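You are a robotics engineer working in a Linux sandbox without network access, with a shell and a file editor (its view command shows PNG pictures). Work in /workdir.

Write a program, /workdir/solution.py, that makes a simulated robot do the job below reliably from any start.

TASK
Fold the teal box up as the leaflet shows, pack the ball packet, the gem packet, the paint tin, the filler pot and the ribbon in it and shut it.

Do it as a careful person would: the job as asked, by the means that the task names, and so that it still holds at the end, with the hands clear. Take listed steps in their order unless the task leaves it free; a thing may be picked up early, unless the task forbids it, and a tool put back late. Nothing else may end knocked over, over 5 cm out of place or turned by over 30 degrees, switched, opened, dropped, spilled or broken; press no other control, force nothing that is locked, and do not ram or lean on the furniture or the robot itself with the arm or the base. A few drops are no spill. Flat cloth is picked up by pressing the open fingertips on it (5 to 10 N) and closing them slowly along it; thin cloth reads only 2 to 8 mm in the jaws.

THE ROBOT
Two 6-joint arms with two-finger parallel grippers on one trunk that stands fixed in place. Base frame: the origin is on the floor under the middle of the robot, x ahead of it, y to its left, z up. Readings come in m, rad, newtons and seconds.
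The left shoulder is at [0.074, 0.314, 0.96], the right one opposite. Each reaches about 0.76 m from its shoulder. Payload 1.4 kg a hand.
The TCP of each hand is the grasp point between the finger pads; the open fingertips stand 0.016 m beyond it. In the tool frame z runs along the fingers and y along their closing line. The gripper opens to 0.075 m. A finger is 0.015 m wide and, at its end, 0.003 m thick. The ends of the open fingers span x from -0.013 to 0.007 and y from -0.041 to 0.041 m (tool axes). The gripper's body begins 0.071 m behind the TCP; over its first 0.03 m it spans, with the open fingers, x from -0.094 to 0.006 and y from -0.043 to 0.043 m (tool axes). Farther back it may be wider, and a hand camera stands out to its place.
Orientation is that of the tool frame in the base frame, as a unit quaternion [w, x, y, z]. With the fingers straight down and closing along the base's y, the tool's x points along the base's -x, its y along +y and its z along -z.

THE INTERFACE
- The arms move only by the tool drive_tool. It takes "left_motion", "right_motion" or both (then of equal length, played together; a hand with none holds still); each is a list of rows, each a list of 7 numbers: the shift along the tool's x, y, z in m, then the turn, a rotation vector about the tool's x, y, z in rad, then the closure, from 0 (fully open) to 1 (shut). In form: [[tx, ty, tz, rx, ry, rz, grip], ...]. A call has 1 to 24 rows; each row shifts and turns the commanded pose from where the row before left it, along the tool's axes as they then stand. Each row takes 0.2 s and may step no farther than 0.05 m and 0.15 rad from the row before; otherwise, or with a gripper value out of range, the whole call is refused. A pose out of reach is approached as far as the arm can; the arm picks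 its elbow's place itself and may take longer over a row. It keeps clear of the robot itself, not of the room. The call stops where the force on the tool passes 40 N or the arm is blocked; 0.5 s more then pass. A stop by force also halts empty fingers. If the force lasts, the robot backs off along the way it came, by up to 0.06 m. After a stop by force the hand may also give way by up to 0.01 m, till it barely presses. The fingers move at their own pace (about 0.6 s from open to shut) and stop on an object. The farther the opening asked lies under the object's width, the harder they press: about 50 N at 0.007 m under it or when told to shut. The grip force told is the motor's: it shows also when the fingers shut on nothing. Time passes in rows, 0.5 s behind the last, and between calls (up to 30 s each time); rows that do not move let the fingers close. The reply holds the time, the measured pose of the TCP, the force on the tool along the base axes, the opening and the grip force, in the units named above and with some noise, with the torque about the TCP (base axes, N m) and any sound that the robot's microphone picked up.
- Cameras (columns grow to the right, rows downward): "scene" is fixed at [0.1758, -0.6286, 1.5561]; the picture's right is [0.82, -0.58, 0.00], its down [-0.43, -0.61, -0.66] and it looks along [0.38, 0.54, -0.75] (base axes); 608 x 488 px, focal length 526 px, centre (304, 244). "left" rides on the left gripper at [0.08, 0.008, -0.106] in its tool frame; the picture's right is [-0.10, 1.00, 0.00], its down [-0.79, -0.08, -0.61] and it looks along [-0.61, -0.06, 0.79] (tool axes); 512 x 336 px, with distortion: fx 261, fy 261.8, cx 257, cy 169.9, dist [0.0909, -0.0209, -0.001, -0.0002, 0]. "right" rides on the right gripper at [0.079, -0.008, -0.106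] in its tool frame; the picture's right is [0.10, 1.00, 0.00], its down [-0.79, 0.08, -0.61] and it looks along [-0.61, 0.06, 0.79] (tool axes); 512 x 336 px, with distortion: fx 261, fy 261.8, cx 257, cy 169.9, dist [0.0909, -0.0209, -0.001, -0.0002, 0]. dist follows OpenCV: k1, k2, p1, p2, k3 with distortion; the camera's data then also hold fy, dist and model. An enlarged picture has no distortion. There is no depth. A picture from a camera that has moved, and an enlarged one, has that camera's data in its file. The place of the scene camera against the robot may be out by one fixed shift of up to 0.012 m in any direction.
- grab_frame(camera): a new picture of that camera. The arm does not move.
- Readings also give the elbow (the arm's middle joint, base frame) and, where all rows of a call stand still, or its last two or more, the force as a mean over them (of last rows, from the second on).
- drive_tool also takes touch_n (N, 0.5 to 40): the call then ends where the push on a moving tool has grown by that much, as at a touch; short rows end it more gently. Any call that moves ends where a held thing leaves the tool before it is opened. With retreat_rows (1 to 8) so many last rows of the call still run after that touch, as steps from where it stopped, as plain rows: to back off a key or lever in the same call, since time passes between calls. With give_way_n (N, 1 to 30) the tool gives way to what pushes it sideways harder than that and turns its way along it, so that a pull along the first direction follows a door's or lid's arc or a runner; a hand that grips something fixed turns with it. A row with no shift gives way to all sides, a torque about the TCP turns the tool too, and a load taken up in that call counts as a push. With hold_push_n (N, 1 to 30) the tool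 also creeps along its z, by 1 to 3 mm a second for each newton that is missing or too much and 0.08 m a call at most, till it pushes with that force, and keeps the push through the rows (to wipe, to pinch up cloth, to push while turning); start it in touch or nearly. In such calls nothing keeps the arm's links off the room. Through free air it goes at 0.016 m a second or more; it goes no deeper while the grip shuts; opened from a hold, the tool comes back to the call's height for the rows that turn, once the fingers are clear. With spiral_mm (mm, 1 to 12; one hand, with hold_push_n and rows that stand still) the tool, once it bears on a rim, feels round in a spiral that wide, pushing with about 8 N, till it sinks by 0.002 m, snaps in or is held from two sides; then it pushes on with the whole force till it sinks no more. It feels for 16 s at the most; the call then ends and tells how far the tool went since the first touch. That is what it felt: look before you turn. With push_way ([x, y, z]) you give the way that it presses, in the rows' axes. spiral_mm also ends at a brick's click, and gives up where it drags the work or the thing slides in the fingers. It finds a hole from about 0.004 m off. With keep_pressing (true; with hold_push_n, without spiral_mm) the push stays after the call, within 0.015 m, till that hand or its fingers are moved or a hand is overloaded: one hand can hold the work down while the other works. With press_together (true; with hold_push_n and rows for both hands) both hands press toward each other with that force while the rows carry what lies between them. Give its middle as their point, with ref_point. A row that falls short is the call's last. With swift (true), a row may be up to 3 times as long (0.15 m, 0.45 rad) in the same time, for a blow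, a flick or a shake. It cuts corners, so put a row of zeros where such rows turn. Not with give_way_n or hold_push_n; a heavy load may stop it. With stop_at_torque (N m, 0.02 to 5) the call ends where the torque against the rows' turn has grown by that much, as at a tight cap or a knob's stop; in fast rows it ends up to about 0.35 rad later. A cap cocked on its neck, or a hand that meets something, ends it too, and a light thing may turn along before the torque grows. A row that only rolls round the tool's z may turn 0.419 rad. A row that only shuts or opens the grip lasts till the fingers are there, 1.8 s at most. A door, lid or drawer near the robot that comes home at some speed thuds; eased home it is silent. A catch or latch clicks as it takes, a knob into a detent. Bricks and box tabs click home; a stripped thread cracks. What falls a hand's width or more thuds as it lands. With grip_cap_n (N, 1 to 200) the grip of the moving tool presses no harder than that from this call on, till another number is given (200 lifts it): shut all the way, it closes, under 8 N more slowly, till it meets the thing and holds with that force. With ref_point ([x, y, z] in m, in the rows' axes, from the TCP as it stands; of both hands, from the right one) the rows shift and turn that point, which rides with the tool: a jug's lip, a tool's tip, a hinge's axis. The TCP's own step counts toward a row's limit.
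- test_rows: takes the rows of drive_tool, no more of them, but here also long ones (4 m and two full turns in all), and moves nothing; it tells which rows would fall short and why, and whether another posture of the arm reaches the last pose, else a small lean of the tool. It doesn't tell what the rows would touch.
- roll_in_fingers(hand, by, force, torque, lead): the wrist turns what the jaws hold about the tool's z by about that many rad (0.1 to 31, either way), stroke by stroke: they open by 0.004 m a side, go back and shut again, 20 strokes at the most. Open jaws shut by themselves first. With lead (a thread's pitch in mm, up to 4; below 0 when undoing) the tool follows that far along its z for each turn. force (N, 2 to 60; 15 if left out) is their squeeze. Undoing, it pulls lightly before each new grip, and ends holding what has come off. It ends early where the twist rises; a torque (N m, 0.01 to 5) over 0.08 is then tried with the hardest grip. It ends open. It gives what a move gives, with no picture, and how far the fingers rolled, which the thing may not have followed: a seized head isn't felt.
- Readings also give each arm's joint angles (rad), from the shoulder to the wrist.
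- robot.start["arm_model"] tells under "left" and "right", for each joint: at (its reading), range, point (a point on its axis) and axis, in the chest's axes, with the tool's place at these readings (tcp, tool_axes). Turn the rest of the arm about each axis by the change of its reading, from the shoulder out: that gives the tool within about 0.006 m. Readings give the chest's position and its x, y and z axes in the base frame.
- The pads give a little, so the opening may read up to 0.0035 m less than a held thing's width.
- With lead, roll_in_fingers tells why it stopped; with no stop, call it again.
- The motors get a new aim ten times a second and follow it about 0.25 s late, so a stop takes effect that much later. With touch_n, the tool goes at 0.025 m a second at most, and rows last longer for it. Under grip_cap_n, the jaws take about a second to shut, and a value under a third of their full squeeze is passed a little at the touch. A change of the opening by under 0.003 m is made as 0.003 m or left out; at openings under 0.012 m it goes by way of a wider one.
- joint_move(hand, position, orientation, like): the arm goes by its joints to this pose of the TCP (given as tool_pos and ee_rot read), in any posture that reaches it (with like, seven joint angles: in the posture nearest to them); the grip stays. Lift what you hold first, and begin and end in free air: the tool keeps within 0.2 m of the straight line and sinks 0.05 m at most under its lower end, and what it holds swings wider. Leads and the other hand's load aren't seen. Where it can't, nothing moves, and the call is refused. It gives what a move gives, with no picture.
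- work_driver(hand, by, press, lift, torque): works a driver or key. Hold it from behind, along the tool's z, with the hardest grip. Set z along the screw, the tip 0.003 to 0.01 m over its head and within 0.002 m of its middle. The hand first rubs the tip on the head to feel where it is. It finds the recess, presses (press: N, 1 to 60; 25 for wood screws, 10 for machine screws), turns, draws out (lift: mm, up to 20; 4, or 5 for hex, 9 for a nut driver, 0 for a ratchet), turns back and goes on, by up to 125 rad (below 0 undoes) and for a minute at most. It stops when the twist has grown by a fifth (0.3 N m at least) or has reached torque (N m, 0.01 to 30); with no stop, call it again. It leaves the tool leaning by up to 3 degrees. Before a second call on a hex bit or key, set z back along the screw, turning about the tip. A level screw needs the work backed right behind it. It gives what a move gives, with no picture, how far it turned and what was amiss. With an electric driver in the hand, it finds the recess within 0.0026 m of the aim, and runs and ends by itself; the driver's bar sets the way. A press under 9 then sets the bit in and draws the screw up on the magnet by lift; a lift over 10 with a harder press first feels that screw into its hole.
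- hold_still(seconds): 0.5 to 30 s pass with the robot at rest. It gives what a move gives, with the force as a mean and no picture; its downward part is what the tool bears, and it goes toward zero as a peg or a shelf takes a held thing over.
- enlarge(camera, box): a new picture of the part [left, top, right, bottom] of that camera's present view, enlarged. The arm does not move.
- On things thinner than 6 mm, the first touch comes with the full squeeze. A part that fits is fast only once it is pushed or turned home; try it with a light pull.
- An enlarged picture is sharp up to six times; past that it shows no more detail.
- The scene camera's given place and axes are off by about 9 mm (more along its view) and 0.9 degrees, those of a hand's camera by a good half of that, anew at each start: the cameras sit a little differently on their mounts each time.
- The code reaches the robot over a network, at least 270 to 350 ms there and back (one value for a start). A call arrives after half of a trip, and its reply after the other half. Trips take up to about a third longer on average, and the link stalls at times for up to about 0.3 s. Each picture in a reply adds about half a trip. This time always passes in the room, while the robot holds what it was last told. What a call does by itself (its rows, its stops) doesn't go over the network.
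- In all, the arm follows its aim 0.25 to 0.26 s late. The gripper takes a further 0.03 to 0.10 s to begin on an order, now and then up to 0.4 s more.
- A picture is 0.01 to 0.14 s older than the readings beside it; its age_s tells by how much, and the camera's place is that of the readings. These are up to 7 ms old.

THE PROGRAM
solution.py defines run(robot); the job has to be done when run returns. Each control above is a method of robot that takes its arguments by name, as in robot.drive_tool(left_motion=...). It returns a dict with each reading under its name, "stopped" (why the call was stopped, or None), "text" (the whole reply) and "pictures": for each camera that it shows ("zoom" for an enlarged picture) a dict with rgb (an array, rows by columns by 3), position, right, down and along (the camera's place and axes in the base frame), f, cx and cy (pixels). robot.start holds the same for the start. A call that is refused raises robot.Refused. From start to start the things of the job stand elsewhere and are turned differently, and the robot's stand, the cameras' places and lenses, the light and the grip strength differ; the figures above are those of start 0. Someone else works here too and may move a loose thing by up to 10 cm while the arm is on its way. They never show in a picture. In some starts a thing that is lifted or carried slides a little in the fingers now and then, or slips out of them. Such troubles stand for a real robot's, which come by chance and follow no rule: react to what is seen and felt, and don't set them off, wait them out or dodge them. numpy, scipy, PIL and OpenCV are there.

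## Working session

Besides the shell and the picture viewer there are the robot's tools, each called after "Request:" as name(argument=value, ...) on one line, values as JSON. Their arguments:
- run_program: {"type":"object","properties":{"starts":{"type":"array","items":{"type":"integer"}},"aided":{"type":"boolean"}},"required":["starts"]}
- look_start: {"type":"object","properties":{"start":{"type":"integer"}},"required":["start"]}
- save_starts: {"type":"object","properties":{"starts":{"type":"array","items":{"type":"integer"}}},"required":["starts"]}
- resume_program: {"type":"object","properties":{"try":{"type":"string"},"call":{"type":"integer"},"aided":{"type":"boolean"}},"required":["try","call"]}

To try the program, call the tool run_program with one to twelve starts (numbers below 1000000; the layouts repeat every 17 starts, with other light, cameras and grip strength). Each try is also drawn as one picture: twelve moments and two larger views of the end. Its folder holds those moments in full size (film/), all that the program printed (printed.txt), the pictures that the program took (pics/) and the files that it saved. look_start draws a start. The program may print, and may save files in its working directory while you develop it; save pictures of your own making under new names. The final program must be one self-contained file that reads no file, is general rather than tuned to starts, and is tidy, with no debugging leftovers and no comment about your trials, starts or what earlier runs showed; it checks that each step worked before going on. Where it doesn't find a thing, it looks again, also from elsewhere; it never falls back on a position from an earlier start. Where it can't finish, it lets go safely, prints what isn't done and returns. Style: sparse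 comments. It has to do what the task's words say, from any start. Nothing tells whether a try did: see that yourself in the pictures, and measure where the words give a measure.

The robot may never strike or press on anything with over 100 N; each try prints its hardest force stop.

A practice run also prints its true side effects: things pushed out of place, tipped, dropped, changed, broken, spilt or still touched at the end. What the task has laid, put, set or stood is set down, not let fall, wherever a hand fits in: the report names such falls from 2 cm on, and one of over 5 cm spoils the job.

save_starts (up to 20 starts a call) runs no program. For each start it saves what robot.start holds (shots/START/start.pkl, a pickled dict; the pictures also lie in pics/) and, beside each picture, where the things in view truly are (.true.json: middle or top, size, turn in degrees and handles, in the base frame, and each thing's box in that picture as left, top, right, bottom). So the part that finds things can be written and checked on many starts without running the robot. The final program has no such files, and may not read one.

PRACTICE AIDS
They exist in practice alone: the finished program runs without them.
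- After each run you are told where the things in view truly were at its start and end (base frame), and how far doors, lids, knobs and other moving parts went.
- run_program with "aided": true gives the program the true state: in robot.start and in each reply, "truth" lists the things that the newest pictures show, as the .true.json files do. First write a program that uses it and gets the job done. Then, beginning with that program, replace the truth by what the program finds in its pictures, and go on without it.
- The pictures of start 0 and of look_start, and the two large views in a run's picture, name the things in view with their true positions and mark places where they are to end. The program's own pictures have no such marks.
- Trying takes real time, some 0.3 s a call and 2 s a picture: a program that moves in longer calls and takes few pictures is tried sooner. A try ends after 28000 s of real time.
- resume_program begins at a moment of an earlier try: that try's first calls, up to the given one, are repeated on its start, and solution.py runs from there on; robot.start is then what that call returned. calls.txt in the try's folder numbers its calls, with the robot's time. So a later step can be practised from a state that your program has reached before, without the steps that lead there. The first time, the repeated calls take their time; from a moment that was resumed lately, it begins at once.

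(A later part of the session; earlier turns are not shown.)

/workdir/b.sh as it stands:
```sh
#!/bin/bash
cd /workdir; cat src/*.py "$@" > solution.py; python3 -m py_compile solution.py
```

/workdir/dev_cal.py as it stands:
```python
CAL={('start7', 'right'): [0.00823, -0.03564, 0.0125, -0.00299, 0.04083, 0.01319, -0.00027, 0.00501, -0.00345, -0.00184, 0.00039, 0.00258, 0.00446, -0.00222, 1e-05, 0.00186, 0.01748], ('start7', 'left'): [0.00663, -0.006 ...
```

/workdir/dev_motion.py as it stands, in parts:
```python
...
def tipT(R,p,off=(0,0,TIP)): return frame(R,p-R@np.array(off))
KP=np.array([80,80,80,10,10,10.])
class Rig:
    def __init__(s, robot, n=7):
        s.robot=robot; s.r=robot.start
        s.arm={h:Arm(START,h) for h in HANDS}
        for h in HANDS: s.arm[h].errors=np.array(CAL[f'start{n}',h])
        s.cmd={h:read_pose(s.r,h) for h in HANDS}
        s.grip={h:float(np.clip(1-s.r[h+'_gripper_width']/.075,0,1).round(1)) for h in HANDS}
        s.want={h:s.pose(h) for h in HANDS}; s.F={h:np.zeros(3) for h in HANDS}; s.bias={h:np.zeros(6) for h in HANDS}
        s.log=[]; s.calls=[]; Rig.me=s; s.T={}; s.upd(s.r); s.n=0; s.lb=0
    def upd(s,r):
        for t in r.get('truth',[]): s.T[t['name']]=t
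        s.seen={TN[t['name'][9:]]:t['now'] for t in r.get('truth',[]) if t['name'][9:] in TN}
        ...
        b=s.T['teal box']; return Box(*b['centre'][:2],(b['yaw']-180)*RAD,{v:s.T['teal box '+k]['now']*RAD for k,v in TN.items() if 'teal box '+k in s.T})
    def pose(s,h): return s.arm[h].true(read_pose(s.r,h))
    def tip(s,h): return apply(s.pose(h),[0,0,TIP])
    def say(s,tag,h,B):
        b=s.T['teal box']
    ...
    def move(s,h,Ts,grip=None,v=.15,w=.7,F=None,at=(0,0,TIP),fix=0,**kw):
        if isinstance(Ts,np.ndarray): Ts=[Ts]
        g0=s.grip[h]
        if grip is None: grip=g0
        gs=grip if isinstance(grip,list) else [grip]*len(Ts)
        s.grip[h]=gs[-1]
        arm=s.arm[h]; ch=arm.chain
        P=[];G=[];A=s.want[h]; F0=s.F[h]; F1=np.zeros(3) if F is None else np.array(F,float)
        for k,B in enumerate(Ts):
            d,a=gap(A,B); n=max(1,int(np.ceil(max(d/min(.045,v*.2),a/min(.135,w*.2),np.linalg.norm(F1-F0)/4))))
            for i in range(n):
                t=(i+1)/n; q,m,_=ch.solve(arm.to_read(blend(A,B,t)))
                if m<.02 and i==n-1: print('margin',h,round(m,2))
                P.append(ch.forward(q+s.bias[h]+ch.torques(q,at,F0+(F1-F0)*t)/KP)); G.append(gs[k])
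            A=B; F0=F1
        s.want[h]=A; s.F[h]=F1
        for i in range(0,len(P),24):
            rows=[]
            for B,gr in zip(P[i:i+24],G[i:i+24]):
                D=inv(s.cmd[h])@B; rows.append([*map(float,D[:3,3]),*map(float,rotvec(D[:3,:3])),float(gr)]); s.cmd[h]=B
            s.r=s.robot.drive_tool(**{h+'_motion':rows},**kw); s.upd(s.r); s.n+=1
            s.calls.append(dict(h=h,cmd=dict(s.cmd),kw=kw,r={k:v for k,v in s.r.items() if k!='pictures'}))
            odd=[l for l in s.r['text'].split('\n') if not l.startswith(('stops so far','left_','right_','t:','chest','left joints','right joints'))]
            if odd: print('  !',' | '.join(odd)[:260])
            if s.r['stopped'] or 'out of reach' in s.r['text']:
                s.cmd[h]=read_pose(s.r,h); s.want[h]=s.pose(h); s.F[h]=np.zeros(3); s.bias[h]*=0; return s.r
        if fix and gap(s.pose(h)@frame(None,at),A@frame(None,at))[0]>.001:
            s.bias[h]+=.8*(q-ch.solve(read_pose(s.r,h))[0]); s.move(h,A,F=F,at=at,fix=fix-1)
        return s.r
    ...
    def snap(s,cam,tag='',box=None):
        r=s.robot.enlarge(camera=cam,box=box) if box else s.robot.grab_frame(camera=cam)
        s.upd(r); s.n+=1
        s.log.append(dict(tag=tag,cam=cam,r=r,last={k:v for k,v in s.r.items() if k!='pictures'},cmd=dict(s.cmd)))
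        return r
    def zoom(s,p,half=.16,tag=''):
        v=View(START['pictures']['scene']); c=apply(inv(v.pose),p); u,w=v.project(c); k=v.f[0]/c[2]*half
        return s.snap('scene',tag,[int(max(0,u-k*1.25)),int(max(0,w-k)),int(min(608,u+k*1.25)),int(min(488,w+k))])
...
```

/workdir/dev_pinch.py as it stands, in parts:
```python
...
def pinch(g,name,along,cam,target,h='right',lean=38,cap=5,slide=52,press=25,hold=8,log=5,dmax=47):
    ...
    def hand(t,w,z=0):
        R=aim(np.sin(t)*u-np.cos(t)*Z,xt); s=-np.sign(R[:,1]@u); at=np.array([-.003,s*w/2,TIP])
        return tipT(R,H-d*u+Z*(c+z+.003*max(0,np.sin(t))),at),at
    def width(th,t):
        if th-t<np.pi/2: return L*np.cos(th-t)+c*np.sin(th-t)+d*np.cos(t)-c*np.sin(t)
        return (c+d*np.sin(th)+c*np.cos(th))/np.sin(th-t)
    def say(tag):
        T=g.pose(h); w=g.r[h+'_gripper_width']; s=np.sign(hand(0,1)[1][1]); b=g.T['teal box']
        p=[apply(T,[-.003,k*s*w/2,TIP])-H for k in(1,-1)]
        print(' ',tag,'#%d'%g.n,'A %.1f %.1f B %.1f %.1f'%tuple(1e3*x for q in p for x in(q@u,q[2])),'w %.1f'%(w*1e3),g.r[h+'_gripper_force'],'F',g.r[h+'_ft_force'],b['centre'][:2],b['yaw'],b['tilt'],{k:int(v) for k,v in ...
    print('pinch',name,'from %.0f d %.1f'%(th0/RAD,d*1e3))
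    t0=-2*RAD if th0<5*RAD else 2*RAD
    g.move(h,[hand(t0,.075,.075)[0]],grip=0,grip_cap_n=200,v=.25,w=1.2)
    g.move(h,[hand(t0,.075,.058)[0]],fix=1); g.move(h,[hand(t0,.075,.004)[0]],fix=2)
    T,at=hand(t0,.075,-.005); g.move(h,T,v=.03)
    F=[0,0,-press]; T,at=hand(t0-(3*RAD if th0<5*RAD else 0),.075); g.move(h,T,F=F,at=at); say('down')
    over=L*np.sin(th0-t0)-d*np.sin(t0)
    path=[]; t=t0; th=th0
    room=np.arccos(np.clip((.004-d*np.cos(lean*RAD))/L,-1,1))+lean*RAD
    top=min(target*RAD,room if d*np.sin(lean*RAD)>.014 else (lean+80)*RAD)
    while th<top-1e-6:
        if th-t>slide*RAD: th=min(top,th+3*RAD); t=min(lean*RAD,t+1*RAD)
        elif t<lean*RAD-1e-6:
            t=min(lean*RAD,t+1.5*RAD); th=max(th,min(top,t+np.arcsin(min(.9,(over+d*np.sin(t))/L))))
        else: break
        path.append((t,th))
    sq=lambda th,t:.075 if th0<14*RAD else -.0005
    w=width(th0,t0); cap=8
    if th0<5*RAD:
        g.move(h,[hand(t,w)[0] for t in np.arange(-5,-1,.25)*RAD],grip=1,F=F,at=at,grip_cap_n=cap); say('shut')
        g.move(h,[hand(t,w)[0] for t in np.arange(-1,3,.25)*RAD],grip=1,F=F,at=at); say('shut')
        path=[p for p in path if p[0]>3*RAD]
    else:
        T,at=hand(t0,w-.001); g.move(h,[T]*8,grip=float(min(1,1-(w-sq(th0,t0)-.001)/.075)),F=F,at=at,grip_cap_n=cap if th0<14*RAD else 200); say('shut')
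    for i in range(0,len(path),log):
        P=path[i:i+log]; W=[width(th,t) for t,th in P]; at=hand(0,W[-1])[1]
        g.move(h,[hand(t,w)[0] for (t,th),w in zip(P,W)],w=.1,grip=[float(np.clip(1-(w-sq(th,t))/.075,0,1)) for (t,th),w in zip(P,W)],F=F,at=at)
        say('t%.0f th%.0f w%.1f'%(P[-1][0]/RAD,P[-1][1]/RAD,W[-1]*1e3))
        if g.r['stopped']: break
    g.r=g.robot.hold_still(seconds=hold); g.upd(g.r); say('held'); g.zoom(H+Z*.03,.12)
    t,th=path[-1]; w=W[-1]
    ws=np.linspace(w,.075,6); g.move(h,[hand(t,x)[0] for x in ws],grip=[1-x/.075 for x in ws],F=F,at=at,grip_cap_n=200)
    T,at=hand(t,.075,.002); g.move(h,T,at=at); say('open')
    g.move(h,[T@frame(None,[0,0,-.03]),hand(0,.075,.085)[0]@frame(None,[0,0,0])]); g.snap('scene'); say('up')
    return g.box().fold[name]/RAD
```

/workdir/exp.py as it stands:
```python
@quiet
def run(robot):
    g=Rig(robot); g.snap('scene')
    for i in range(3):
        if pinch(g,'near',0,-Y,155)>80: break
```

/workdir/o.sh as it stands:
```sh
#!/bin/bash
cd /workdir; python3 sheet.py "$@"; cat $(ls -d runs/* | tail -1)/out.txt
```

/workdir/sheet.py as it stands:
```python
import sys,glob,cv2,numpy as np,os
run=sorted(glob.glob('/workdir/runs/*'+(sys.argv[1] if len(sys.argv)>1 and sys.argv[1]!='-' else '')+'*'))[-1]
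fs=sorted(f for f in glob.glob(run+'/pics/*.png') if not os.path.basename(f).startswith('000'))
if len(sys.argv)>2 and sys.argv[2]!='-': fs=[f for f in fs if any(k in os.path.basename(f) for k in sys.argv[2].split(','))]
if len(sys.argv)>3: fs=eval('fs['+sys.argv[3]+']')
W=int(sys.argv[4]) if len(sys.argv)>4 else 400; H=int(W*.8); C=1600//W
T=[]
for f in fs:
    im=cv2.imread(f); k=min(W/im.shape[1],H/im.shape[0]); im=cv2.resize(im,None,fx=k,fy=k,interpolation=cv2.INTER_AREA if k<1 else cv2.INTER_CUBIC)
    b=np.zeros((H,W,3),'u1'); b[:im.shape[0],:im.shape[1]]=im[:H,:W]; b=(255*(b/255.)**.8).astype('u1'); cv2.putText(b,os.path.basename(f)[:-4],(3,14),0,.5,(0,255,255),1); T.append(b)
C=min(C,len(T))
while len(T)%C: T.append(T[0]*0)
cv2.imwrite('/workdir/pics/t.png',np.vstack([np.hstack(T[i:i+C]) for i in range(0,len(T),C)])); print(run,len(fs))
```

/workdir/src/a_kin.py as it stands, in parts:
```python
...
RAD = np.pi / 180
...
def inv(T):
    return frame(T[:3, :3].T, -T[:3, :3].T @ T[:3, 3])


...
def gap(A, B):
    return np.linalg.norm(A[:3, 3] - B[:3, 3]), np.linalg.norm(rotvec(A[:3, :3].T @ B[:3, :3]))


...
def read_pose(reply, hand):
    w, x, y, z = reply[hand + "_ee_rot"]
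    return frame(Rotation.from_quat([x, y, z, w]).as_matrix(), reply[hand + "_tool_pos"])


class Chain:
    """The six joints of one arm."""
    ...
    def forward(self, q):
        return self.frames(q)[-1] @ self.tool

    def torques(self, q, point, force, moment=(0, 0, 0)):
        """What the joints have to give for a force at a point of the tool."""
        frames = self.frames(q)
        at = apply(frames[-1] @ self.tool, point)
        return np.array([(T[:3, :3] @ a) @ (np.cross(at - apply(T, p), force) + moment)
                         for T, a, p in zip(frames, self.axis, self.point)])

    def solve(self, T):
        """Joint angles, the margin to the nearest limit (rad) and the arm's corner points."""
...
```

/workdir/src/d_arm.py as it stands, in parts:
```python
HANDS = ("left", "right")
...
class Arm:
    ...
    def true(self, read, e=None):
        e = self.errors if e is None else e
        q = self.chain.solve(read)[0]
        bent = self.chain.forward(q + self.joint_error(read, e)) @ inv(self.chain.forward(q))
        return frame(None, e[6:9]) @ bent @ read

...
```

```bash
cd /workdir && ./o.sh
```

```text
/workdir/runs/028_start7 7
pinch near from 21 d 20.9
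  down #9 A -16.5 -1.5 B 57.9 2.5 w 74.5 0.2 F [-0.3, 0.5, 25.9] [0.392, -0.175] 174.0 0 {'near': 21}
  shut #10 A -17.7 -0.6 B 53.3 2.8 w 71.1 0.2 F [-2.3, 1.2, 25.7] [0.392, -0.175] 174.0 0 {'near': 21}
  t10 th32 w70.1 #11 A -19.1 -0.5 B 51.0 11.5 w 71.1 0.0 F [-3.4, 1.7, 23.5] [0.392, -0.175] 174.0 0 {'near': 21}
  t17 th43 w68.2 #12 A -19.4 -0.4 B 44.6 19.3 w 66.9 0.1 F [-3.6, 1.9, 24.6] [0.392, -0.175] 174.0 0 {'near': 21}
  t24 th53 w65.8 #13 A -20.5 -0.9 B 40.2 26.6 w 66.6 0.1 F [-1.8, -0.2, 24.2] [0.392, -0.175] 174.0 0 {'near': 21}
  t32 th64 w63.0 #14 A -21.7 -1.6 B 31.3 30.8 w 62.2 0.1 F [-2.9, 0.8, 25.1] [0.392, -0.175] 174.0 0 {'near': 21}
  t38 th72 w60.5 #15 A -22.8 -2.5 B 26.6 35.3 w 62.2 0.0 F [-3.7, 0.2, 23.7] [0.392, -0.175] 174.0 0 {'near': 21}
  held #15 A -22.9 -2.6 B 26.5 35.2 w 62.2 0.1 F [-2.3, 1.2, 24.5] [0.392, -0.175] 174.0 0 {'near': 21}
  open #18 A -18.6 2.8 B 39.8 49.8 w 75.0 0.0 F [1.7, 0.6, -1.2] [0.392, -0.175] 174.0 0 {'near': 21}
  up #20 A -21.3 84.0 B 53.7 85.4 w 75.0 0.1 F [3.5, 1.8, -0.6] [0.392, -0.175] 174.0 0 {'near': 21}
pinch near from 21 d 20.9
  down #26 A -17.6 -1.4 B 57.3 2.3 w 75.0 0.0 F [1.4, 1.1, 22.5] [0.392, -0.175] 174.0 0 {'near': 21}
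  shut #27 A -18.4 -1.1 B 52.6 1.9 w 71.1 1.8 F [-0.2, 1.6, 25.8] [0.392, -0.175] 174.0 0 {'near': 21}
  t10 th32 w70.1 #28 A -20.1 -0.7 B 49.7 10.3 w 70.6 0.0 F [-2.4, 0.8, 23.6] [0.392, -0.175] 174.0 0 {'near': 28}
  t17 th43 w68.2 #29 A -19.9 -0.6 B 45.8 19.1 w 68.6 6.2 F [-2.3, 1.6, 24.8] [0.392, -0.175] 174.0 0 {'near': 35}
  t24 th53 w65.8 #30 A -21.3 -1.0 B 40.1 26.5 w 67.2 0.1 F [-2.9, 0.9, 23.9] [0.392, -0.175] 174.0 0 {'near': 44}
  t32 th64 w63.0 #31 A -21.5 -1.3 B 32.8 32.1 w 63.8 0.0 F [1.0, 1.6, 23.1] [0.392, -0.175] 174.0 0 {'near': 52}
  t38 th72 w60.5 #32 A -20.8 -2.4 B 27.4 34.6 w 60.8 0.3 F [-4.9, -0.6, 24.5] [0.393, -0.175] 174.0 0 {'near': 57}
  held #32 A -20.9 -2.3 B 27.0 34.6 w 60.5 0.2 F [-3.0, 1.4, 24.0] [0.393, -0.175] 174.0 0 {'near': 57}
  open #35 A -16.5 2.5 B 41.8 49.3 w 74.8 0.0 F [5.3, 2.2, -2.5] [0.393, -0.175] 174.0 0 {'near': 30}
  up #37 A -19.1 84.6 B 55.7 85.6 w 74.8 0.0 F [3.0, 0.9, 0.6] [0.393, -0.175] 174.0 0 {'near': 30}
pinch near from 31 d 24.5
  down #45 A -21.2 -1.6 B 53.2 2.5 w 74.5 0.1 F [-0.2, 0.7, 23.4] [0.393, -0.175] 174.0 0 {'near': 30}
  shut #46 A -23.3 -0.8 B 48.3 2.3 w 71.7 0.7 F [-0.6, 0.1, 24.0] [0.393, -0.175] 174.0 0 {'near': 30}
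  t10 th42 w69.5 #47 A -24.5 -0.7 B 45.6 10.9 w 71.1 0.0 F [-3.2, -0.3, 25.2] [0.393, -0.175] 174.0 0 {'near': 38}
  t17 th54 w66.5 #48 A -24.7 -0.8 B 40.1 18.9 w 67.8 0.0 F [-2.8, 1.7, 23.9] [0.393, -0.175] 174.0 0 {'near': 48}
  t24 th66 w62.8 #49 A -24.8 -1.0 B 33.7 25.1 w 64.1 0.0 F [-5.0, 0.8, 24.5] [0.393, -0.175] 174.0 0 {'near': 58}
  t32 th77 w58.5 #50 A -24.7 -1.9 B 26.2 29.7 w 59.9 0.1 F [-5.8, 0.6, 24.6] [0.394, -0.175] 174.0 0 {'near': 66}
  t38 th87 w54.7 #51 A -22.2 -2.6 B 20.6 31.3 w 54.6 4.1 F [-4.7, -0.1, 24.1] [0.396, -0.176] 174.0 0 {'near': 72}
  held #51 A -22.3 -2.6 B 20.5 31.3 w 54.6 4.4 F [-3.0, 0.0, 23.8] [0.396, -0.176] 174.0 0 {'near': 72}
  open #54 A -18.8 2.2 B 38.8 50.0 w 74.8 0.0 F [-2.1, -0.8, 0.6] [0.396, -0.176] 174.0 0 {'near': 40}
  up #56 A -26.7 84.3 B 48.1 85.3 w 74.8 0.1 F [3.2, 2.0, 0.1] [0.396, -0.176] 174.0 0 {'near': 40}
```

```bash
cd /workdir && python3 - <<'EOF'
s=open('dev_motion.py').read()
s=s.replace("KP=np.array([80,80,80,10,10,10.])","KP=np.array([80,80,80,10,10,10.]); FLEX=np.array([.11,.11,.11,1,1,1])*RAD")
s=s.replace("ch.torques(q,at,F0+(F1-F0)*t)/KP","ch.torques(q,at,F0+(F1-F0)*t)*(1/KP+FLEX)")
s=s.replace("    def pose(s,h): return s.arm[h].true(read_pose(s.r,h))","""    def pose(s,h):
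        T=read_pose(s.r,h); ch=s.arm[h].chain; q=ch.solve(T)[0]
        return s.arm[h].true(ch.forward(q-FLEX*ch.torques(q,s.at[h],s.F[h]))@inv(ch.forward(q))@T)""")
s=s.replace("s.want={h:s.pose(h) for h in HANDS}; s.F={h:np.zeros(3) for h in HANDS};","s.F={h:np.zeros(3) for h in HANDS}; s.at=dict(s.F); s.want={h:s.pose(h) for h in HANDS};")
s=s.replace("s.want[h]=A; s.F[h]=F1","s.want[h]=A; s.F[h]=F1; s.at[h]=at")
s=s.replace("s.want[h]=s.pose(h); s.F[h]=np.zeros(3);","s.F[h]=np.zeros(3); s.want[h]=s.pose(h);")
open('dev_motion.py','w').write(s)
s=open('dev_pinch.py').read()
s=s.replace("else -.0005","else .001*(th-t<65*RAD)")
open('dev_pinch.py','w').write(s)
EOF
./b.sh dev_cal.py dev_start.py dev_motion.py dev_pinch.py exp.py; tail -3 runs/028_start7/calls.txt
```

```text
97 215.3 s drive_tool
98 217.6 s drive_tool
99 217.9 s grab_frame
```

Request:
resume_program(try="028_start7", call=99, aided=true)

```text
start 7: the program ran to its end; ended at 266 s after 24 calls; force stops 0; side effects: none; picture: runs/029_start7/film.png
truly, at the start (base frame, m): teal box middle [0.4, -0.177, 0.741], turned 173.0 degrees; ball packet middle [0.422, 0.274, 0.758], turned 70.0 degrees; teal box inside top [0.4, -0.179, 0.743], turned 173.0 degrees; gem packet middle [0.511, 0.283, 0.757], turned 70.0 degrees; paint tin middle [0.561, 0.179, 0.758], turned 70.0 degrees; filler pot middle [0.589, 0.254, 0.758], turned 70.0 degrees; ribbon middle [0.483, 0.208, 0.757], turned 70.0 degrees; teal box right front ear middle [0.306, -0.053, 0.741], turned to -0.0 degrees (shut 90.0, open 0.0); teal box right side middle [0.292, -0.165, 0.741], turned to -0.0 degrees (shut 90.0, open 0.0); teal box front wall middle [0.413, -0.065, 0.741], turned to -0.0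 degrees (shut 90.0, open 0.0); teal box wall top middle [0.417, -0.035, 0.741], turned to -0.0 degrees (shut 90.0, open 0.0); teal box inner wall middle [0.42, -0.006, 0.741], turned to -0.0 degrees (shut 90.0, open 0.0); supplies board middle [0.486, 0.25, 0.758], turned 70.0 degrees; teal box right back ear middle [0.279, -0.276, 0.741], turned to 0.0 degrees (shut 90.0, open 0.0); teal box back wall middle [0.386, -0.29, 0.741], turned to -0.0 degrees (shut 90.0, open 0.0); teal box left front ear middle [0.52, -0.078, 0.741], turned to -0.0 degrees (shut 90.0, open 0.0)
truly, at the end (base frame, m): teal box middle [0.396, -0.176, 0.742], turned 174.0 degrees; ball packet middle [0.422, 0.274, 0.758], turned 70.0 degrees; teal box inside top [0.396, -0.177, 0.743], turned 174.0 degrees; gem packet middle [0.511, 0.283, 0.757], turned 70.0 degrees; paint tin middle [0.561, 0.179, 0.758], turned 70.0 degrees; filler pot middle [0.589, 0.254, 0.758], turned 70.0 degrees; ribbon middle [0.483, 0.208, 0.757], turned 70.0 degrees; teal box right side middle [0.311, -0.166, 0.768], turned to 80.5 degrees (shut 90.0, open 0.0); teal box right back ear middle [0.298, -0.278, 0.768], turned to -1.1 degrees (shut 90.0, open 0.0); teal box right front ear middle [0.323, -0.054, 0.768], turned to -1.1 degrees (shut 90.0, open 0.0); teal box back wall middle [0.384, -0.288, 0.742], turned to 0.0 degrees (shut 90.0, open 0.0); teal box front wall middle [0.409, -0.063, 0.742], turned to 0.0 degrees (shut 90.0, open 0.0); teal box wall top middle [0.412, -0.033, 0.742], turned to -0.0 degrees (shut 90.0, open 0.0); teal box left side middle [0.504, -0.188, 0.742], turned to 0.1 degrees (shut 90.0, open 0.0); teal box inner wall middle [0.415, -0.004, 0.742], turned to -0.0 degrees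 (shut 90.0, open 0.0); teal box right lid wing middle [0.274, -0.388, 0.742], turned to 0.0 degrees (shut 90.0, open 0.0)
truly, parts that move: teal box right front ear turns from 90 (shut) to 0 (open) degrees: -0 at the start, -2.7 to -0 on the way, -1.1 at the end; teal box right side turns from 90 (shut) to 0 (open) degrees: -0 at the start, -0 to 135.8 on the way, 80.5 at the end; teal box front wall turns from 90 (shut) to 0 (open) degrees: -0 at the start, -0 to 0.1 on the way, 0 at the end; teal box wall top turns from 90 (shut) to 0 (open) degrees: -0 at the start, -0 to -0 on the way, -0 at the end; teal box inner wall turns from 90 (shut) to 0 (open) degrees: -0 at the start, -0 to -0 on the way, -0 at the end; teal box right back ear turns from 90 (shut) to 0 (open) degrees: 0 at the start, -2.7 to 0 on the way, -1.1 at the end; teal box back wall turns from 90 (shut) to 0 (open) degrees: -0 at the start, -0 to 0.1 on the way, 0 at the end; teal box left front ear turns from 90 (shut) to 0 (open) degrees: -0 at the start, -0 to -0 on the way, -0 at the end
```

```bash
cd /workdir && ./o.sh
```

```text
/workdir/runs/029_start7 4
pinch near from 41 d 29.7
  down #9 A -28.5 2.8 B 45.9 5.5 w 74.5 0.2 F [-0.3, -0.1, 28.0] [0.396, -0.176] 174.0 0 {'near': 40}
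  shut #10 A -29.1 2.9 B 40.2 5.0 w 69.4 0.2 F [-1.4, -0.3, 28.2] [0.396, -0.176] 174.0 0 {'near': 40}
  t10 th54 w68.2 #11 A -29.8 4.7 B 35.6 14.4 w 66.1 0.0 F [-3.5, 0.9, 27.6] [0.396, -0.176] 174.0 0 {'near': 51}
  t17 th67 w63.1 #12 A -27.2 5.7 B 32.4 23.4 w 62.2 0.1 F [-2.9, 1.4, 28.3] [0.396, -0.176] 174.0 0 {'near': 63}
  t23 th82 w55.5 #13 A -24.5 6.6 B 25.0 27.7 w 53.8 0.1 F [-2.7, -0.5, 27.7] [0.396, -0.176] 174.0 0 {'near': 78}
  t28 th97 w46.1 #14 A -22.5 7.8 B 16.9 29.3 w 44.8 0.1 F [-2.1, 1.3, 28.1] [0.396, -0.176] 174.0 0 {'near': 92}
  t33 th112 w35.8 #15 A -21.5 9.3 B 8.7 30.1 w 36.7 0.0 F [-3.7, 0.0, 27.4] [0.396, -0.176] 174.0 0 {'near': 105}
  t38 th127 w25.0 #16 A -20.6 11.3 B -2.3 26.6 w 23.8 0.1 F [-4.3, -0.3, 28.3] [0.396, -0.176] 174.0 0 {'near': 123}
  t38 th142 w19.2 #17 A -20.1 11.5 B -5.4 24.0 w 19.3 0.0 F [-2.8, -0.6, 28.3] [0.396, -0.176] 174.0 0 {'near': 129, 'near back ear': -1, 'near front ear': -1}
  t38 th149 w16.5 #18 A -19.7 11.6 B -6.9 22.5 w 16.8 2.4 F [1.0, 1.1, 27.4] [0.396, -0.176] 174.0 0 {'near': 135, 'near back ear': -2, 'near front ear': -2}
  held #18 A -19.6 11.7 B -7.0 22.3 w 16.5 1.2 F [0.3, 0.0, 28.5] [0.396, -0.176] 174.0 0 {'near': 135, 'near back ear': -2, 'near front ear': -2}
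  open #21 A -26.4 2.4 B 32.1 49.3 w 75.0 0.2 F [-5.8, -1.6, 1.9] [0.396, -0.176] 174.0 0 {'near': 80, 'near back ear': -1, 'near front ear': -1}
  up #23 A -30.1 82.1 B 44.9 82.9 w 75.0 0.0 F [3.2, 1.9, 0.4] [0.396, -0.176] 174.0 0 {'near': 80, 'near back ear': -1, 'near front ear': -1}
```

```bash
cd /workdir && sed -i 's/FLEX=np.array(\[.11,.11,.11,1,1,1\])/FLEX=np.array([.06,.06,.06,.42,.42,.42])/' dev_motion.py
cat > exp.py <<'EOF'
@quiet
def run(robot):
    g=Rig(robot); g.snap('scene')
    pinch(g,'near',0,-Y,152,log=12)
    for i in range(7):
        if pinch(g,'far',0,-Y,152,log=12)>84: break
EOF
sed -i "s/; say('open')//; s/; say('down')//" dev_pinch.py
./b.sh dev_cal.py dev_start.py dev_motion.py dev_pinch.py exp.py; tail -1 runs/029_start7/calls.txt
```

```text
123 265.4 s grab_frame
```

Request:
resume_program(try="029_start7", call=123, aided=true)

```text
start 7: the program ran to its end; ended at 604 s after 139 calls; force stops 0; side effects: none; picture: runs/030_start7/film.png
truly, at the start (base frame, m): teal box middle [0.4, -0.177, 0.741], turned 173.0 degrees; ball packet middle [0.422, 0.274, 0.758], turned 70.0 degrees; teal box inside top [0.4, -0.179, 0.743], turned 173.0 degrees; gem packet middle [0.511, 0.283, 0.757], turned 70.0 degrees; paint tin middle [0.561, 0.179, 0.758], turned 70.0 degrees; filler pot middle [0.589, 0.254, 0.758], turned 70.0 degrees; ribbon middle [0.483, 0.208, 0.757], turned 70.0 degrees; teal box right front ear middle [0.306, -0.053, 0.741], turned to -0.0 degrees (shut 90.0, open 0.0); teal box right side middle [0.292, -0.165, 0.741], turned to -0.0 degrees (shut 90.0, open 0.0); teal box front wall middle [0.413, -0.065, 0.741], turned to -0.0 degrees (shut 90.0, open 0.0); teal box wall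 top middle [0.417, -0.035, 0.741], turned to -0.0 degrees (shut 90.0, open 0.0); teal box inner wall middle [0.42, -0.006, 0.741], turned to -0.0 degrees (shut 90.0, open 0.0); supplies board middle [0.486, 0.25, 0.758], turned 70.0 degrees; teal box right back ear middle [0.279, -0.276, 0.741], turned to 0.0 degrees (shut 90.0, open 0.0); teal box back wall middle [0.386, -0.29, 0.741], turned to -0.0 degrees (shut 90.0, open 0.0); teal box left front ear middle [0.52, -0.078, 0.741], turned to -0.0 degrees (shut 90.0, open 0.0)
truly, at the end (base frame, m): teal box middle [0.384, -0.174, 0.741], turned 175.0 degrees; ball packet middle [0.422, 0.274, 0.758], turned 70.0 degrees; teal box inside top [0.384, -0.175, 0.743], turned 175.0 degrees; gem packet middle [0.511, 0.283, 0.757], turned 70.0 degrees; paint tin middle [0.561, 0.179, 0.758], turned 70.0 degrees; filler pot middle [0.589, 0.254, 0.758], turned 70.0 degrees; ribbon middle [0.483, 0.208, 0.757], turned 70.0 degrees; teal box left side middle [0.488, -0.183, 0.755], turned to 29.5 degrees (shut 90.0, open 0.0); teal box left back ear middle [0.478, -0.295, 0.755], turned to 0.1 degrees (shut 90.0, open 0.0); teal box left front ear middle [0.498, -0.071, 0.755], turned to 0.0 degrees (shut 90.0, open 0.0); teal box back wall middle [0.374, -0.287, 0.741], turned to -0.0 degrees (shut 90.0, open 0.0); teal box front wall middle [0.394, -0.061, 0.742], turned to 0.0 degrees (shut 90.0, open 0.0); leaflet middle [0.682, -0.157, 0.873], turned -89.0 degrees; teal box right side middle [0.299, -0.166, 0.768], turned to 81.4 degrees (shut 90.0, open 0.0); teal box wall top middle [0.397, -0.031, 0.742], turned to -0.0 degrees (shut 90.0, open 0.0); teal box inner wall middle [0.4, -0.002, 0.742], turned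 to -0.0 degrees (shut 90.0, open 0.0)
truly, parts that move: teal box right front ear turns from 90 (shut) to 0 (open) degrees: -0 at the start, -7.3 to -0 on the way, -0.2 at the end; teal box right side turns from 90 (shut) to 0 (open) degrees: -0 at the start, -0 to 138.2 on the way, 81.4 at the end; teal box front wall turns from 90 (shut) to 0 (open) degrees: -0 at the start, -0 to 0.1 on the way, 0 at the end; teal box wall top turns from 90 (shut) to 0 (open) degrees: -0 at the start, -0 to -0 on the way, -0 at the end; teal box inner wall turns from 90 (shut) to 0 (open) degrees: -0 at the start, -0 to -0 on the way, -0 at the end; teal box right back ear turns from 90 (shut) to 0 (open) degrees: 0 at the start, -7.2 to 0 on the way, -0.2 at the end; teal box back wall turns from 90 (shut) to 0 (open) degrees: -0 at the start, -0 to -0 on the way, -0 at the end; teal box left front ear turns from 90 (shut) to 0 (open) degrees: -0 at the start, -0 to 0.1 on the way, 0 at the end
```

```bash
cd /workdir && ./o.sh | sed "s/'near back ear': -*[0-9], 'near front ear': -*[0-9]//"
```

```text
/workdir/runs/030_start7 18
pinch near from 80 d 47.0
  shut #9 A -47.3 2.2 B 10.4 3.3 w 57.7 0.0 F [-1.7, 1.7, 25.5] [0.396, -0.176] 174.0 0 {'near': 80, }
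  t14 th117 w43.9 #10 A -46.8 2.5 B -3.5 12.9 w 44.5 1.4 F [-2.3, 0.6, 27.0] [0.395, -0.175] 174.0 0 {'near': 110, }
  t26 th152 w27.5 #11 A -41.1 3.1 B -15.5 16.0 w 28.6 6.0 F [-3.7, 1.2, 26.2] [0.395, -0.175] 174.0 0 {'near': 138, }
  held #11 A -41.1 3.2 B -15.8 16.0 w 28.3 5.0 F [-2.9, 0.7, 25.0] [0.396, -0.176] 174.0 0 {'near': 138, }
  up #16 A -46.1 82.4 B 28.8 83.4 w 75.0 0.0 F [4.0, 1.4, -0.8] [0.396, -0.176] 174.0 0 {'near': 82}
pinch far from 0 d 17.7
  shut #25 A -6.2 3.0 B 54.3 3.2 w 60.5 11.2 F [-2.0, -0.7, 25.6] [0.398, -0.176] 174.0 0 {'far': 2, 'near': 82}
  shut #26 A -7.0 2.3 B 53.1 6.0 w 60.2 10.1 F [1.7, 0.7, 25.5] [0.398, -0.176] 174.0 0 {'far': 6, 'near': 82}
  t20 th30 w68.9 #27 A -7.4 3.0 B 31.6 16.8 w 41.4 0.1 F [-1.3, 0.9, 23.8] [0.398, -0.176] 174.0 0 {'far': 4, 'near': 82}
  t38 th53 w65.0 #28 A -4.9 3.4 B -4.9 3.4 w 0.0 0.0 F [1.5, 0.8, 19.8] [0.401, -0.176] 173.0 0 {'far': 4, 'near': 82}
  held #28 A -4.8 3.4 B -4.8 3.4 w 0.0 0.1 F [1.4, 0.5, 19.0] [0.401, -0.176] 173.0 0 {'far': 4, 'near': 82}
  ! stopped in row 6 (right hand): the arm was blocked (hand on something outside); the commanded pose is now the measured one
  up #33 A -24.9 79.8 B 50.1 76.7 w 75.0 0.0 F [-6.3, -1.4, -0.6] [0.396, -0.176] 174.0 0 {'far': 4, 'near': 81}
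pinch far from 4 d 17.7
  shut #42 A -8.9 3.1 B 54.4 3.9 w 63.3 8.8 F [1.1, 2.0, 26.2] [0.397, -0.176] 174.0 0 {'far': 8, 'near': 81}
  shut #43 A -10.5 2.9 B 52.6 7.2 w 63.3 7.5 F [1.9, 2.2, 26.0] [0.397, -0.176] 174.0 0 {'far': 11, 'near': 81}
  t20 th34 w68.2 #44 A -6.3 3.0 B 11.5 9.0 w 18.8 0.1 F [0.8, 2.7, 21.4] [0.398, -0.176] 174.0 0 {'far': 5, 'near': 81}
  ! stopped in row 23 (right hand): the arm was blocked (hand on something outside); the commanded pose is now the measured one
  t38 th57 w64.0 #45 A -2.1 5.7 B -2.1 5.7 w 0.0 0.2 F [1.7, 1.2, 0.2] [0.399, -0.176] 174.0 0 {'far': 5, 'near': 81}
  held #45 A -6.6 2.4 B -6.6 2.4 w 0.0 0.0 F [0.6, 0.1, 1.5] [0.399, -0.176] 174.0 0 {'far': 5, 'near': 81}
  ! stopped in row 12 (right hand): the arm was blocked (hand on something outside); the commanded pose is now the measured one
  up #50 A -25.9 78.0 B 49.0 74.3 w 75.0 0.1 F [-7.1, -2.3, -0.6] [0.392, -0.176] 174.0 0 {'far': 5, 'near': 81}
pinch far from 5 d 17.8
  shut #59 A -14.7 3.1 B 52.7 6.2 w 67.5 10.7 F [2.5, 0.9, 24.9] [0.392, -0.176] 174.0 0 {'far': 5, 'near': 81}
  t20 th29 w69.1 #60 A -13.0 3.2 B 9.8 10.2 w 23.8 0.0 F [0.8, 1.8, 22.4] [0.394, -0.176] 174.0 0 {'far': 5, 'near': 81}
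  t38 th52 w65.1 #61 A -12.8 3.5 B -12.8 3.5 w 0.0 31.8 F [2.6, 0.9, 16.1] [0.396, -0.176] 174.0 0 {'far': 5, 'near': 81}
  held #61 A -12.8 3.5 B -12.8 3.5 w 0.0 31.6 F [3.1, 2.0, 17.0] [0.396, -0.176] 174.0 0 {'far': 5, 'near': 81}
  ! stopped in row 6 (right hand): the arm was blocked (hand on something outside); the commanded pose is now the measured one
  up #66 A -25.6 80.2 B 49.3 76.7 w 75.0 0.1 F [-6.3, -2.7, 0.0] [0.393, -0.176] 174.0 0 {'far': 5, 'near': 81}
pinch far from 6 d 17.8
  shut #75 A -18.1 2.9 B 51.9 5.9 w 70.0 6.1 F [2.5, 1.5, 25.2] [0.393, -0.176] 174.0 0 {'far': 5, 'near': 81}
  t20 th29 w69.1 #76 A -13.4 3.2 B 5.9 9.1 w 20.2 0.0 F [-0.4, 2.6, 22.5] [0.394, -0.176] 174.0 0 {'far': 5, 'near': 81}
  t38 th53 w65.1 #77 A -13.7 3.6 B -13.7 3.6 w 0.0 35.1 F [3.3, 1.4, 14.8] [0.396, -0.176] 174.0 0 {'far': 5, 'near': 81}
  held #77 A -13.8 3.5 B -13.8 3.5 w 0.0 35.7 F [3.0, 2.1, 16.9] [0.396, -0.176] 174.0 0 {'far': 5, 'near': 81}
  ! stopped in row 6 (right hand): the arm was blocked (hand on something outside); the commanded pose is now the measured one
  up #82 A -24.7 80.6 B 50.3 77.5 w 75.0 0.1 F [-5.8, -1.1, -0.3] [0.393, -0.176] 174.0 0 {'far': 5, 'near': 81}
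pinch far from 6 d 17.8
  shut #91 A -17.5 2.6 B 51.6 5.8 w 69.2 11.7 F [1.4, 1.1, 26.7] [0.393, -0.176] 174.0 0 {'far': 5, 'near': 81}
  t20 th29 w69.1 #92 A -11.9 3.7 B -1.7 6.7 w 10.6 0.0 F [-4.9, 1.2, 25.3] [0.396, -0.176] 174.0 0 {'far': 4, 'near': 81}
  t38 th53 w65.1 #93 A -13.9 3.1 B -13.9 3.1 w 0.0 25.9 F [1.4, 2.0, 19.1] [0.397, -0.176] 174.0 0 {'far': 4, 'near': 81}
  held #93 A -13.9 3.1 B -13.9 3.1 w 0.0 26.2 F [0.6, 1.3, 18.7] [0.397, -0.176] 174.0 0 {'far': 4, 'near': 81}
  ! stopped in row 6 (right hand): the arm was blocked (hand on something outside); the commanded pose is now the measured one
  up #98 A -25.6 79.0 B 49.3 75.6 w 75.0 0.0 F [-6.9, -2.1, -0.2] [0.395, -0.175] 174.0 0 {'far': 4, 'near': 81}
pinch far from 5 d 17.8
  shut #107 A -11.0 2.9 B 54.5 3.2 w 65.5 5.9 F [1.7, 1.9, 25.5] [0.397, -0.175] 174.0 0 {'far': 8, 'near': 81}
  shut #108 A -11.8 2.8 B 53.5 7.7 w 65.5 4.6 F [2.2, 1.0, 25.3] [0.397, -0.175] 174.0 0 {'far': 9, 'near': 81}
  t20 th35 w68.1 #109 A -13.9 3.0 B 45.1 26.0 w 63.3 8.8 F [3.0, 0.5, 22.8] [0.397, -0.175] 174.0 0 {'far': 31, 'near': 81}
  ! stopped in row 23 (right hand): the arm was blocked; the commanded pose is now the measured one
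  t38 th58 w63.8 #110 A -10.2 3.6 B 30.3 36.8 w 52.4 0.0 F [-0.2, 0.0, 2.0] [0.394, -0.175] 174.0 0 {'far': 21, 'near': 81}
  held #110 A 2.4 13.8 B 2.4 13.8 w 0.0 30.1 F [-0.9, -0.8, 0.0] [0.394, -0.175] 174.0 0 {'far': 21, 'near': 81}
  ! stopped in row 12 (right hand): the arm was blocked (hand on something outside); the commanded pose is now the measured one
  up #115 A -25.5 78.7 B 49.2 75.0 w 74.8 0.1 F [-9.1, -2.0, 0.9] [0.39, -0.174] 174.0 0 {'far': 21, 'near': 81}
pinch far from 22 d 21.0
  shut #124 A -20.9 3.0 B 49.8 6.0 w 70.8 7.0 F [-0.9, 0.1, 27.1] [0.39, -0.174] 174.0 0 {'far': 22, 'near': 81}
  t20 th47 w67.2 #125 A -21.8 3.1 B 40.8 25.2 w 66.4 0.2 F [1.0, 1.6, 24.3] [0.39, -0.174] 174.0 0 {'far': 44, 'near': 81}
  ! stopped in row 24 (right hand): the arm was blocked (hand on something outside); the commanded pose is now the measured one
  t38 th73 w60.3 #126 A -16.4 5.1 B 29.8 42.5 w 59.4 0.0 F [1.1, 0.0, 1.0] [0.385, -0.174] 175.0 0 {'far': 29, 'near': 81}
  held #126 A -19.8 3.0 B 27.1 39.5 w 59.4 0.1 F [0.4, 0.6, 1.4] [0.385, -0.174] 175.0 0 {'far': 29, 'near': 81}
  ! stopped in row 12 (right hand): the arm was blocked (hand on something outside); the commanded pose is now the measured one
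  up #131 A -28.6 77.4 B 46.1 73.8 w 74.8 0.1 F [-7.2, -2.5, 0.6] [0.384, -0.174] 175.0 0 {'far': 29, 'near': 81}
```

```bash
cd /workdir && cat > lag.py <<'EOF'
import pickle,sys,glob
exec(open('src/a_kin.py').read())
np.set_printoptions(suppress=True,linewidth=200,precision=1)
for run in sys.argv[1:]:
    C=pickle.load(open(glob.glob(f'runs/{run}*/calls.pkl')[0],'rb')); st=pickle.load(open('shots/7/start.pkl','rb'))
    for i,c in enumerate(C):
        h=c['h']; T=read_pose(c['r'],h); d,a=gap(T,c['cmd'][h]); ch=Chain(st,h)
        if d>.03: print(i,h,'lag',(c['cmd'][h]-T)[:3,3]*1e3,'%.0f mm %.1f deg'%(d*1e3,a/RAD),(ch.solve(c['cmd'][h])[0]-ch.solve(T)[0])/RAD,c['r'][h+'_ft_force'],(c['r']['stopped'] or '')[:30])
EOF
python3 lag.py 030 | awk 'NR<32'
```

```text
6 right lag [-44.7  -4.3 -33.9] 56 mm 10.6 deg [-0.2  6.3  2.5 -0.7 -6.9 -0.6] [0.9, 2.4, 24.4] 
7 right lag [-40.7  -4.4 -36.2] 55 mm 10.3 deg [-0.7  6.6  2.1 -0.9 -6.8 -0.7] [-1.7, 1.7, 25.5] 
8 right lag [ -4.3   3.1 -47.4] 48 mm 3.9 deg [-0.8  6.3  2.1 -8.8 -3.3 -2.2] [-2.3, 0.6, 27.0] 
9 right lag [ 35.2   8.1 -66.4] 76 mm 10.4 deg [ -0.7   6.6   0.6 -16.4   0.2  -3.5] [-3.7, 1.2, 26.2] 
10 right lag [ 36.7   9.8 -62. ] 73 mm 11.0 deg [ -0.3   6.    0.9 -16.5   1.   -3.5] [0.1, 0.3, 26.7] 
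20 right lag [ -8.    5.7 -77.6] 78 mm 4.4 deg [-0.4  8.9  1.1 -9.  -4.  -2.1] [-9.0, -1.8, 24.8] 
21 right lag [-22.9   2.8 -73.3] 77 mm 5.1 deg [-0.1  7.7  3.2 -7.6 -3.7 -0.9] [-2.0, -0.7, 25.6] 
22 right lag [-33.6   1.8 -69.9] 78 mm 6.7 deg [ 0.1  7.4  3.6 -5.6 -4.  -0.3] [1.7, 0.7, 25.5] 
23 right lag [-76.9  -9.8 -65.9] 102 mm 16.5 deg [ 0.1  7.2  3.7  4.2 -6.7  1.9] [-1.3, 0.9, 23.8] 
24 right lag [-99.8 -24.5 -65.3] 122 mm 23.1 deg [ 0.1  6.   3.4 12.7 -8.   2.5] [1.5, 0.8, 19.8] 
25 right lag [-131.9  -22.3  -94.7] 164 mm 31.5 deg [  0.6   7.2   4.4  18.4 -12.    5.1] [1.3, 0.4, 0.8] stopped in row 6 (right hand):
35 right lag [  3.7  -1.9 -65.8] 66 mm 2.4 deg [ -0.9   6.9   2.  -10.5  -1.7  -1.5] [-10.9, -0.2, 26.1] 
36 right lag [-10.1  -3.  -62.3] 63 mm 1.6 deg [-0.4  6.5  3.  -8.4 -1.3 -0.3] [1.1, 2.0, 26.2] 
37 right lag [-20.7  -4.5 -59.5] 63 mm 3.3 deg [-0.3  6.   3.8 -6.9 -1.6  0.2] [1.9, 2.2, 26.0] 
38 right lag [-58.9 -16.1 -51.9] 80 mm 12.3 deg [-0.5  5.5  3.5  2.7 -3.5  1.4] [0.8, 2.7, 21.4] 
39 right lag [-102.   -33.2  -63.7] 125 mm 23.2 deg [ 0.   4.7  4.2 14.2 -5.2  3.4] [1.7, 1.2, 0.2] stopped in row 23 (right hand)
40 right lag [-128.3  -28.2  -91.1] 160 mm 30.7 deg [ 0.4  7.1  4.  18.7 -9.9  4.9] [0.7, 0.5, 1.6] stopped in row 12 (right hand)
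50 right lag [-14.6  -1.7 -58.4] 60 mm 2.3 deg [-0.2  6.   3.3 -7.7 -1.6  0.1] [3.2, 2.0, 26.1] 
51 right lag [-16.1  -1.2 -58.2] 60 mm 2.4 deg [-0.1  6.   3.5 -7.7 -1.6  0.2] [2.5, 0.9, 24.9] 
52 right lag [-49.7 -12.  -51. ] 72 mm 10.2 deg [-0.5  5.5  3.6  0.3 -4.   1.3] [0.8, 1.8, 22.4] 
53 right lag [-79.9 -26.1 -53.2] 99 mm 17.9 deg [-0.1  4.8  3.5  9.3 -4.7  2.3] [2.6, 0.9, 16.1] 
54 right lag [-112.   -24.9  -82.3] 141 mm 26.4 deg [ 0.4  6.2  4.2 15.2 -8.7  4.6] [1.2, 0.8, 1.1] stopped in row 6 (right hand):
64 right lag [-13.9  -1.6 -57.3] 59 mm 2.4 deg [-0.3  6.   3.1 -7.4 -1.7 -0. ] [3.0, 1.2, 25.9] 
65 right lag [-16.2  -2.4 -57.4] 60 mm 2.7 deg [-0.3  5.9  3.4 -7.4 -1.7  0.1] [2.5, 1.5, 25.2] 
66 right lag [-49.8 -13.  -50.1] 72 mm 10.7 deg [-0.7  5.6  3.   1.2 -4.   1.2] [-0.4, 2.6, 22.5] 
67 right lag [-81.4 -27.6 -53. ] 101 mm 18.5 deg [-0.3  4.7  3.3 10.1 -4.8  2.4] [3.3, 1.4, 14.8] 
68 right lag [-113.   -25.4  -81.6] 142 mm 26.8 deg [ 0.3  6.   4.1 15.9 -8.9  4.7] [0.0, 1.0, 1.9] stopped in row 6 (right hand):
78 right lag [-15.   -2.2 -61.7] 64 mm 2.6 deg [-0.2  6.7  2.8 -7.5 -1.5  0. ] [0.4, 0.7, 25.7] 
79 right lag [-16.   -2.2 -61. ] 63 mm 2.9 deg [-0.3  6.7  2.8 -7.2 -1.9 -0.1] [1.4, 1.1, 26.7] 
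80 right lag [-46.2 -14.3 -52.5] 71 mm 10.1 deg [-1.1  6.   3.1  0.  -4.2  0.6] [-4.9, 1.2, 25.3] 
81 right lag [-80.  -26.2 -55.5] 101 mm 18.3 deg [-0.4  5.3  3.2  9.3 -5.5  2.1] [1.4, 2.0, 19.1] 
```

```bash
cd /workdir && python3 - <<'EOF'
s=open('dev_motion.py').read()
s=s.replace("P.append(ch.forward(q+s.bias[h]+ch.torques(q,at,F0+(F1-F0)*t)*(1/KP+FLEX)))","dq=ch.torques(q,at,F0+(F1-F0)*t)*(1/KP+FLEX); dd,aa=gap(ch.forward(q),ch.forward(q+dq)); s.scale[h]=1/max(1,dd/.085,aa/.28); P.append(ch.forward(q+s.bias[h]+dq*s.scale[h]))")
s=s.replace("s.at=dict(s.F);","s.at=dict(s.F); s.scale=dict.fromkeys(HANDS,1);").replace("s.at[h],s.F[h]))","s.at[h],s.F[h]*s.scale[h]))")
open('dev_motion.py','w').write(s)
s=open('dev_pinch.py').read()
s=s.replace("t0=-2*RAD if th0<5*RAD else 2*RAD","t0=-2*RAD if th0<14*RAD else 0").replace("(3*RAD if th0<5*RAD else 0)","(2*RAD if th0<14*RAD else 0)").replace("; cap=8","")
a=s.index("    if th0<5*RAD:"); b=s.index("    else:\n        T,at=hand(t0,w-.001)")
s=s[:a]+"""    if th0<14*RAD:
        g.move(h,[hand(t,w)[0] for t in np.arange(-4,0,.17)*RAD],grip=1,F=F,at=at,grip_cap_n=cap); say('shut')
        path=[p for p in path if p[0]>0]
"""+s[b:]
s=s.replace("if g.r['stopped']: break","if g.r['stopped'] or g.r[h+'_gripper_width']<W[-1]-.018: break")
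s=s.replace("    t,th=path[-1]; w=W[-1]","    t,th=P[-1]; w=g.r[h+'_gripper_width']")
s=s.replace("g.r=g.robot.hold_still(seconds=hold); g.upd(g.r); say('held'); g.zoom(H+Z*.03,.12)","if w>0 and hold: g.r=g.robot.hold_still(seconds=hold); g.upd(g.r); say('held')")
open('dev_pinch.py','w').write(s)
EOF
cat > exp.py <<'EOF'
@quiet
def run(robot):
    g=Rig(robot); g.snap('scene'); g.zoom(np.array([.38,-.4,.74]),.2); g.snap('scene')
    pinch(g,'far',0,-Y,50,log=3,cap=2,press=15,hold=0)
    pinch(g,'near',0,-Y,50,log=3,cap=4,press=22,hold=0)
    pinch(g,'far wing',-.235,-Y,50,log=3,cap=3,press=22,hold=0,lean=30)
    pinch(g,'near wing',-.235,Y,50,log=3,cap=1,press=12,hold=0,lean=30)
EOF
./b.sh dev_cal.py dev_start.py dev_motion.py dev_pinch.py exp.py
```

```text
(no output)
```

Request:
resume_program(try="022_start7", call=1, aided=true)

```text
start 7: the program ran to its end; ended at 115 s after 62 calls; force stops 0; side effects: none; picture: runs/031_start7/film.png
truly, at the start (base frame, m): teal box middle [0.4, -0.177, 0.741], turned 173.0 degrees; ball packet middle [0.422, 0.274, 0.758], turned 70.0 degrees; teal box inside top [0.4, -0.179, 0.743], turned 173.0 degrees; gem packet middle [0.511, 0.283, 0.757], turned 70.0 degrees; paint tin middle [0.561, 0.179, 0.758], turned 70.0 degrees; filler pot middle [0.589, 0.254, 0.758], turned 70.0 degrees; ribbon middle [0.483, 0.208, 0.757], turned 70.0 degrees; teal box right front ear middle [0.306, -0.053, 0.741], turned to -0.0 degrees (shut 90.0, open 0.0); teal box right side middle [0.292, -0.165, 0.741], turned to -0.0 degrees (shut 90.0, open 0.0); teal box front wall middle [0.413, -0.065, 0.741], turned to -0.0 degrees (shut 90.0, open 0.0); teal box wall top middle [0.417, -0.035, 0.741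], turned to -0.0 degrees (shut 90.0, open 0.0); teal box inner wall middle [0.42, -0.006, 0.741], turned to -0.0 degrees (shut 90.0, open 0.0); supplies board middle [0.486, 0.25, 0.758], turned 70.0 degrees; teal box right back ear middle [0.279, -0.276, 0.741], turned to 0.0 degrees (shut 90.0, open 0.0); teal box back wall middle [0.386, -0.29, 0.741], turned to -0.0 degrees (shut 90.0, open 0.0); teal box left front ear middle [0.52, -0.078, 0.741], turned to -0.0 degrees (shut 90.0, open 0.0)
truly, at the end (base frame, m): teal box middle [0.393, -0.175, 0.742], turned 173.0 degrees; ball packet middle [0.422, 0.274, 0.758], turned 70.0 degrees; teal box inside top [0.393, -0.177, 0.743], turned 173.0 degrees; gem packet middle [0.511, 0.283, 0.757], turned 70.0 degrees; paint tin middle [0.561, 0.179, 0.758], turned 70.0 degrees; filler pot middle [0.589, 0.254, 0.758], turned 70.0 degrees; ribbon middle [0.483, 0.208, 0.757], turned 70.0 degrees; teal box right lid wing middle [0.27, -0.387, 0.742], turned to 0.9 degrees (shut 90.0, open 0.0); teal box lid middle [0.367, -0.395, 0.741], turned to 0.0 degrees (shut 90.0, open 0.0); teal box lid flap middle [0.355, -0.498, 0.742], turned to 0.1 degrees (shut 90.0, open 0.0); teal box right back ear middle [0.272, -0.274, 0.742], turned to 0.0 degrees (shut 90.0, open 0.0); teal box back wall middle [0.38, -0.288, 0.742], turned to -0.0 degrees (shut 90.0, open 0.0); teal box left lid wing middle [0.464, -0.41, 0.742], turned to 0.2 degrees (shut 90.0, open 0.0); teal box left back ear middle [0.487, -0.3, 0.742], turned to 0.0 degrees (shut 90.0, open 0.0); teal box right side middle [0.285, -0.163, 0.742], turned to 0.0 degrees (shut 90.0, open 0.0); supplies board middle [0.486, 0.25, 0.758], turned 70.0 degrees
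truly, parts that move: teal box right front ear turns from 90 (shut) to 0 (open) degrees: -0 at the start, -0 to -0 on the way, 0 at the end; teal box right side turns from 90 (shut) to 0 (open) degrees: -0 at the start, -0 to 7 on the way, 0 at the end; teal box front wall turns from 90 (shut) to 0 (open) degrees: -0 at the start, -0 to -0 on the way, 0 at the end; teal box wall top turns from 90 (shut) to 0 (open) degrees: -0 at the start, -0 to -0 on the way, -0 at the end; teal box inner wall turns from 90 (shut) to 0 (open) degrees: -0 at the start, -0 to -0 on the way, -0 at the end; teal box right back ear turns from 90 (shut) to 0 (open) degrees: 0 at the start, 0 to 0 on the way, 0 at the end; teal box back wall turns from 90 (shut) to 0 (open) degrees: -0 at the start, -0 to -0 on the way, -0 at the end; teal box left front ear turns from 90 (shut) to 0 (open) degrees: -0 at the start, -0 to -0 on the way, 0 at the end
```

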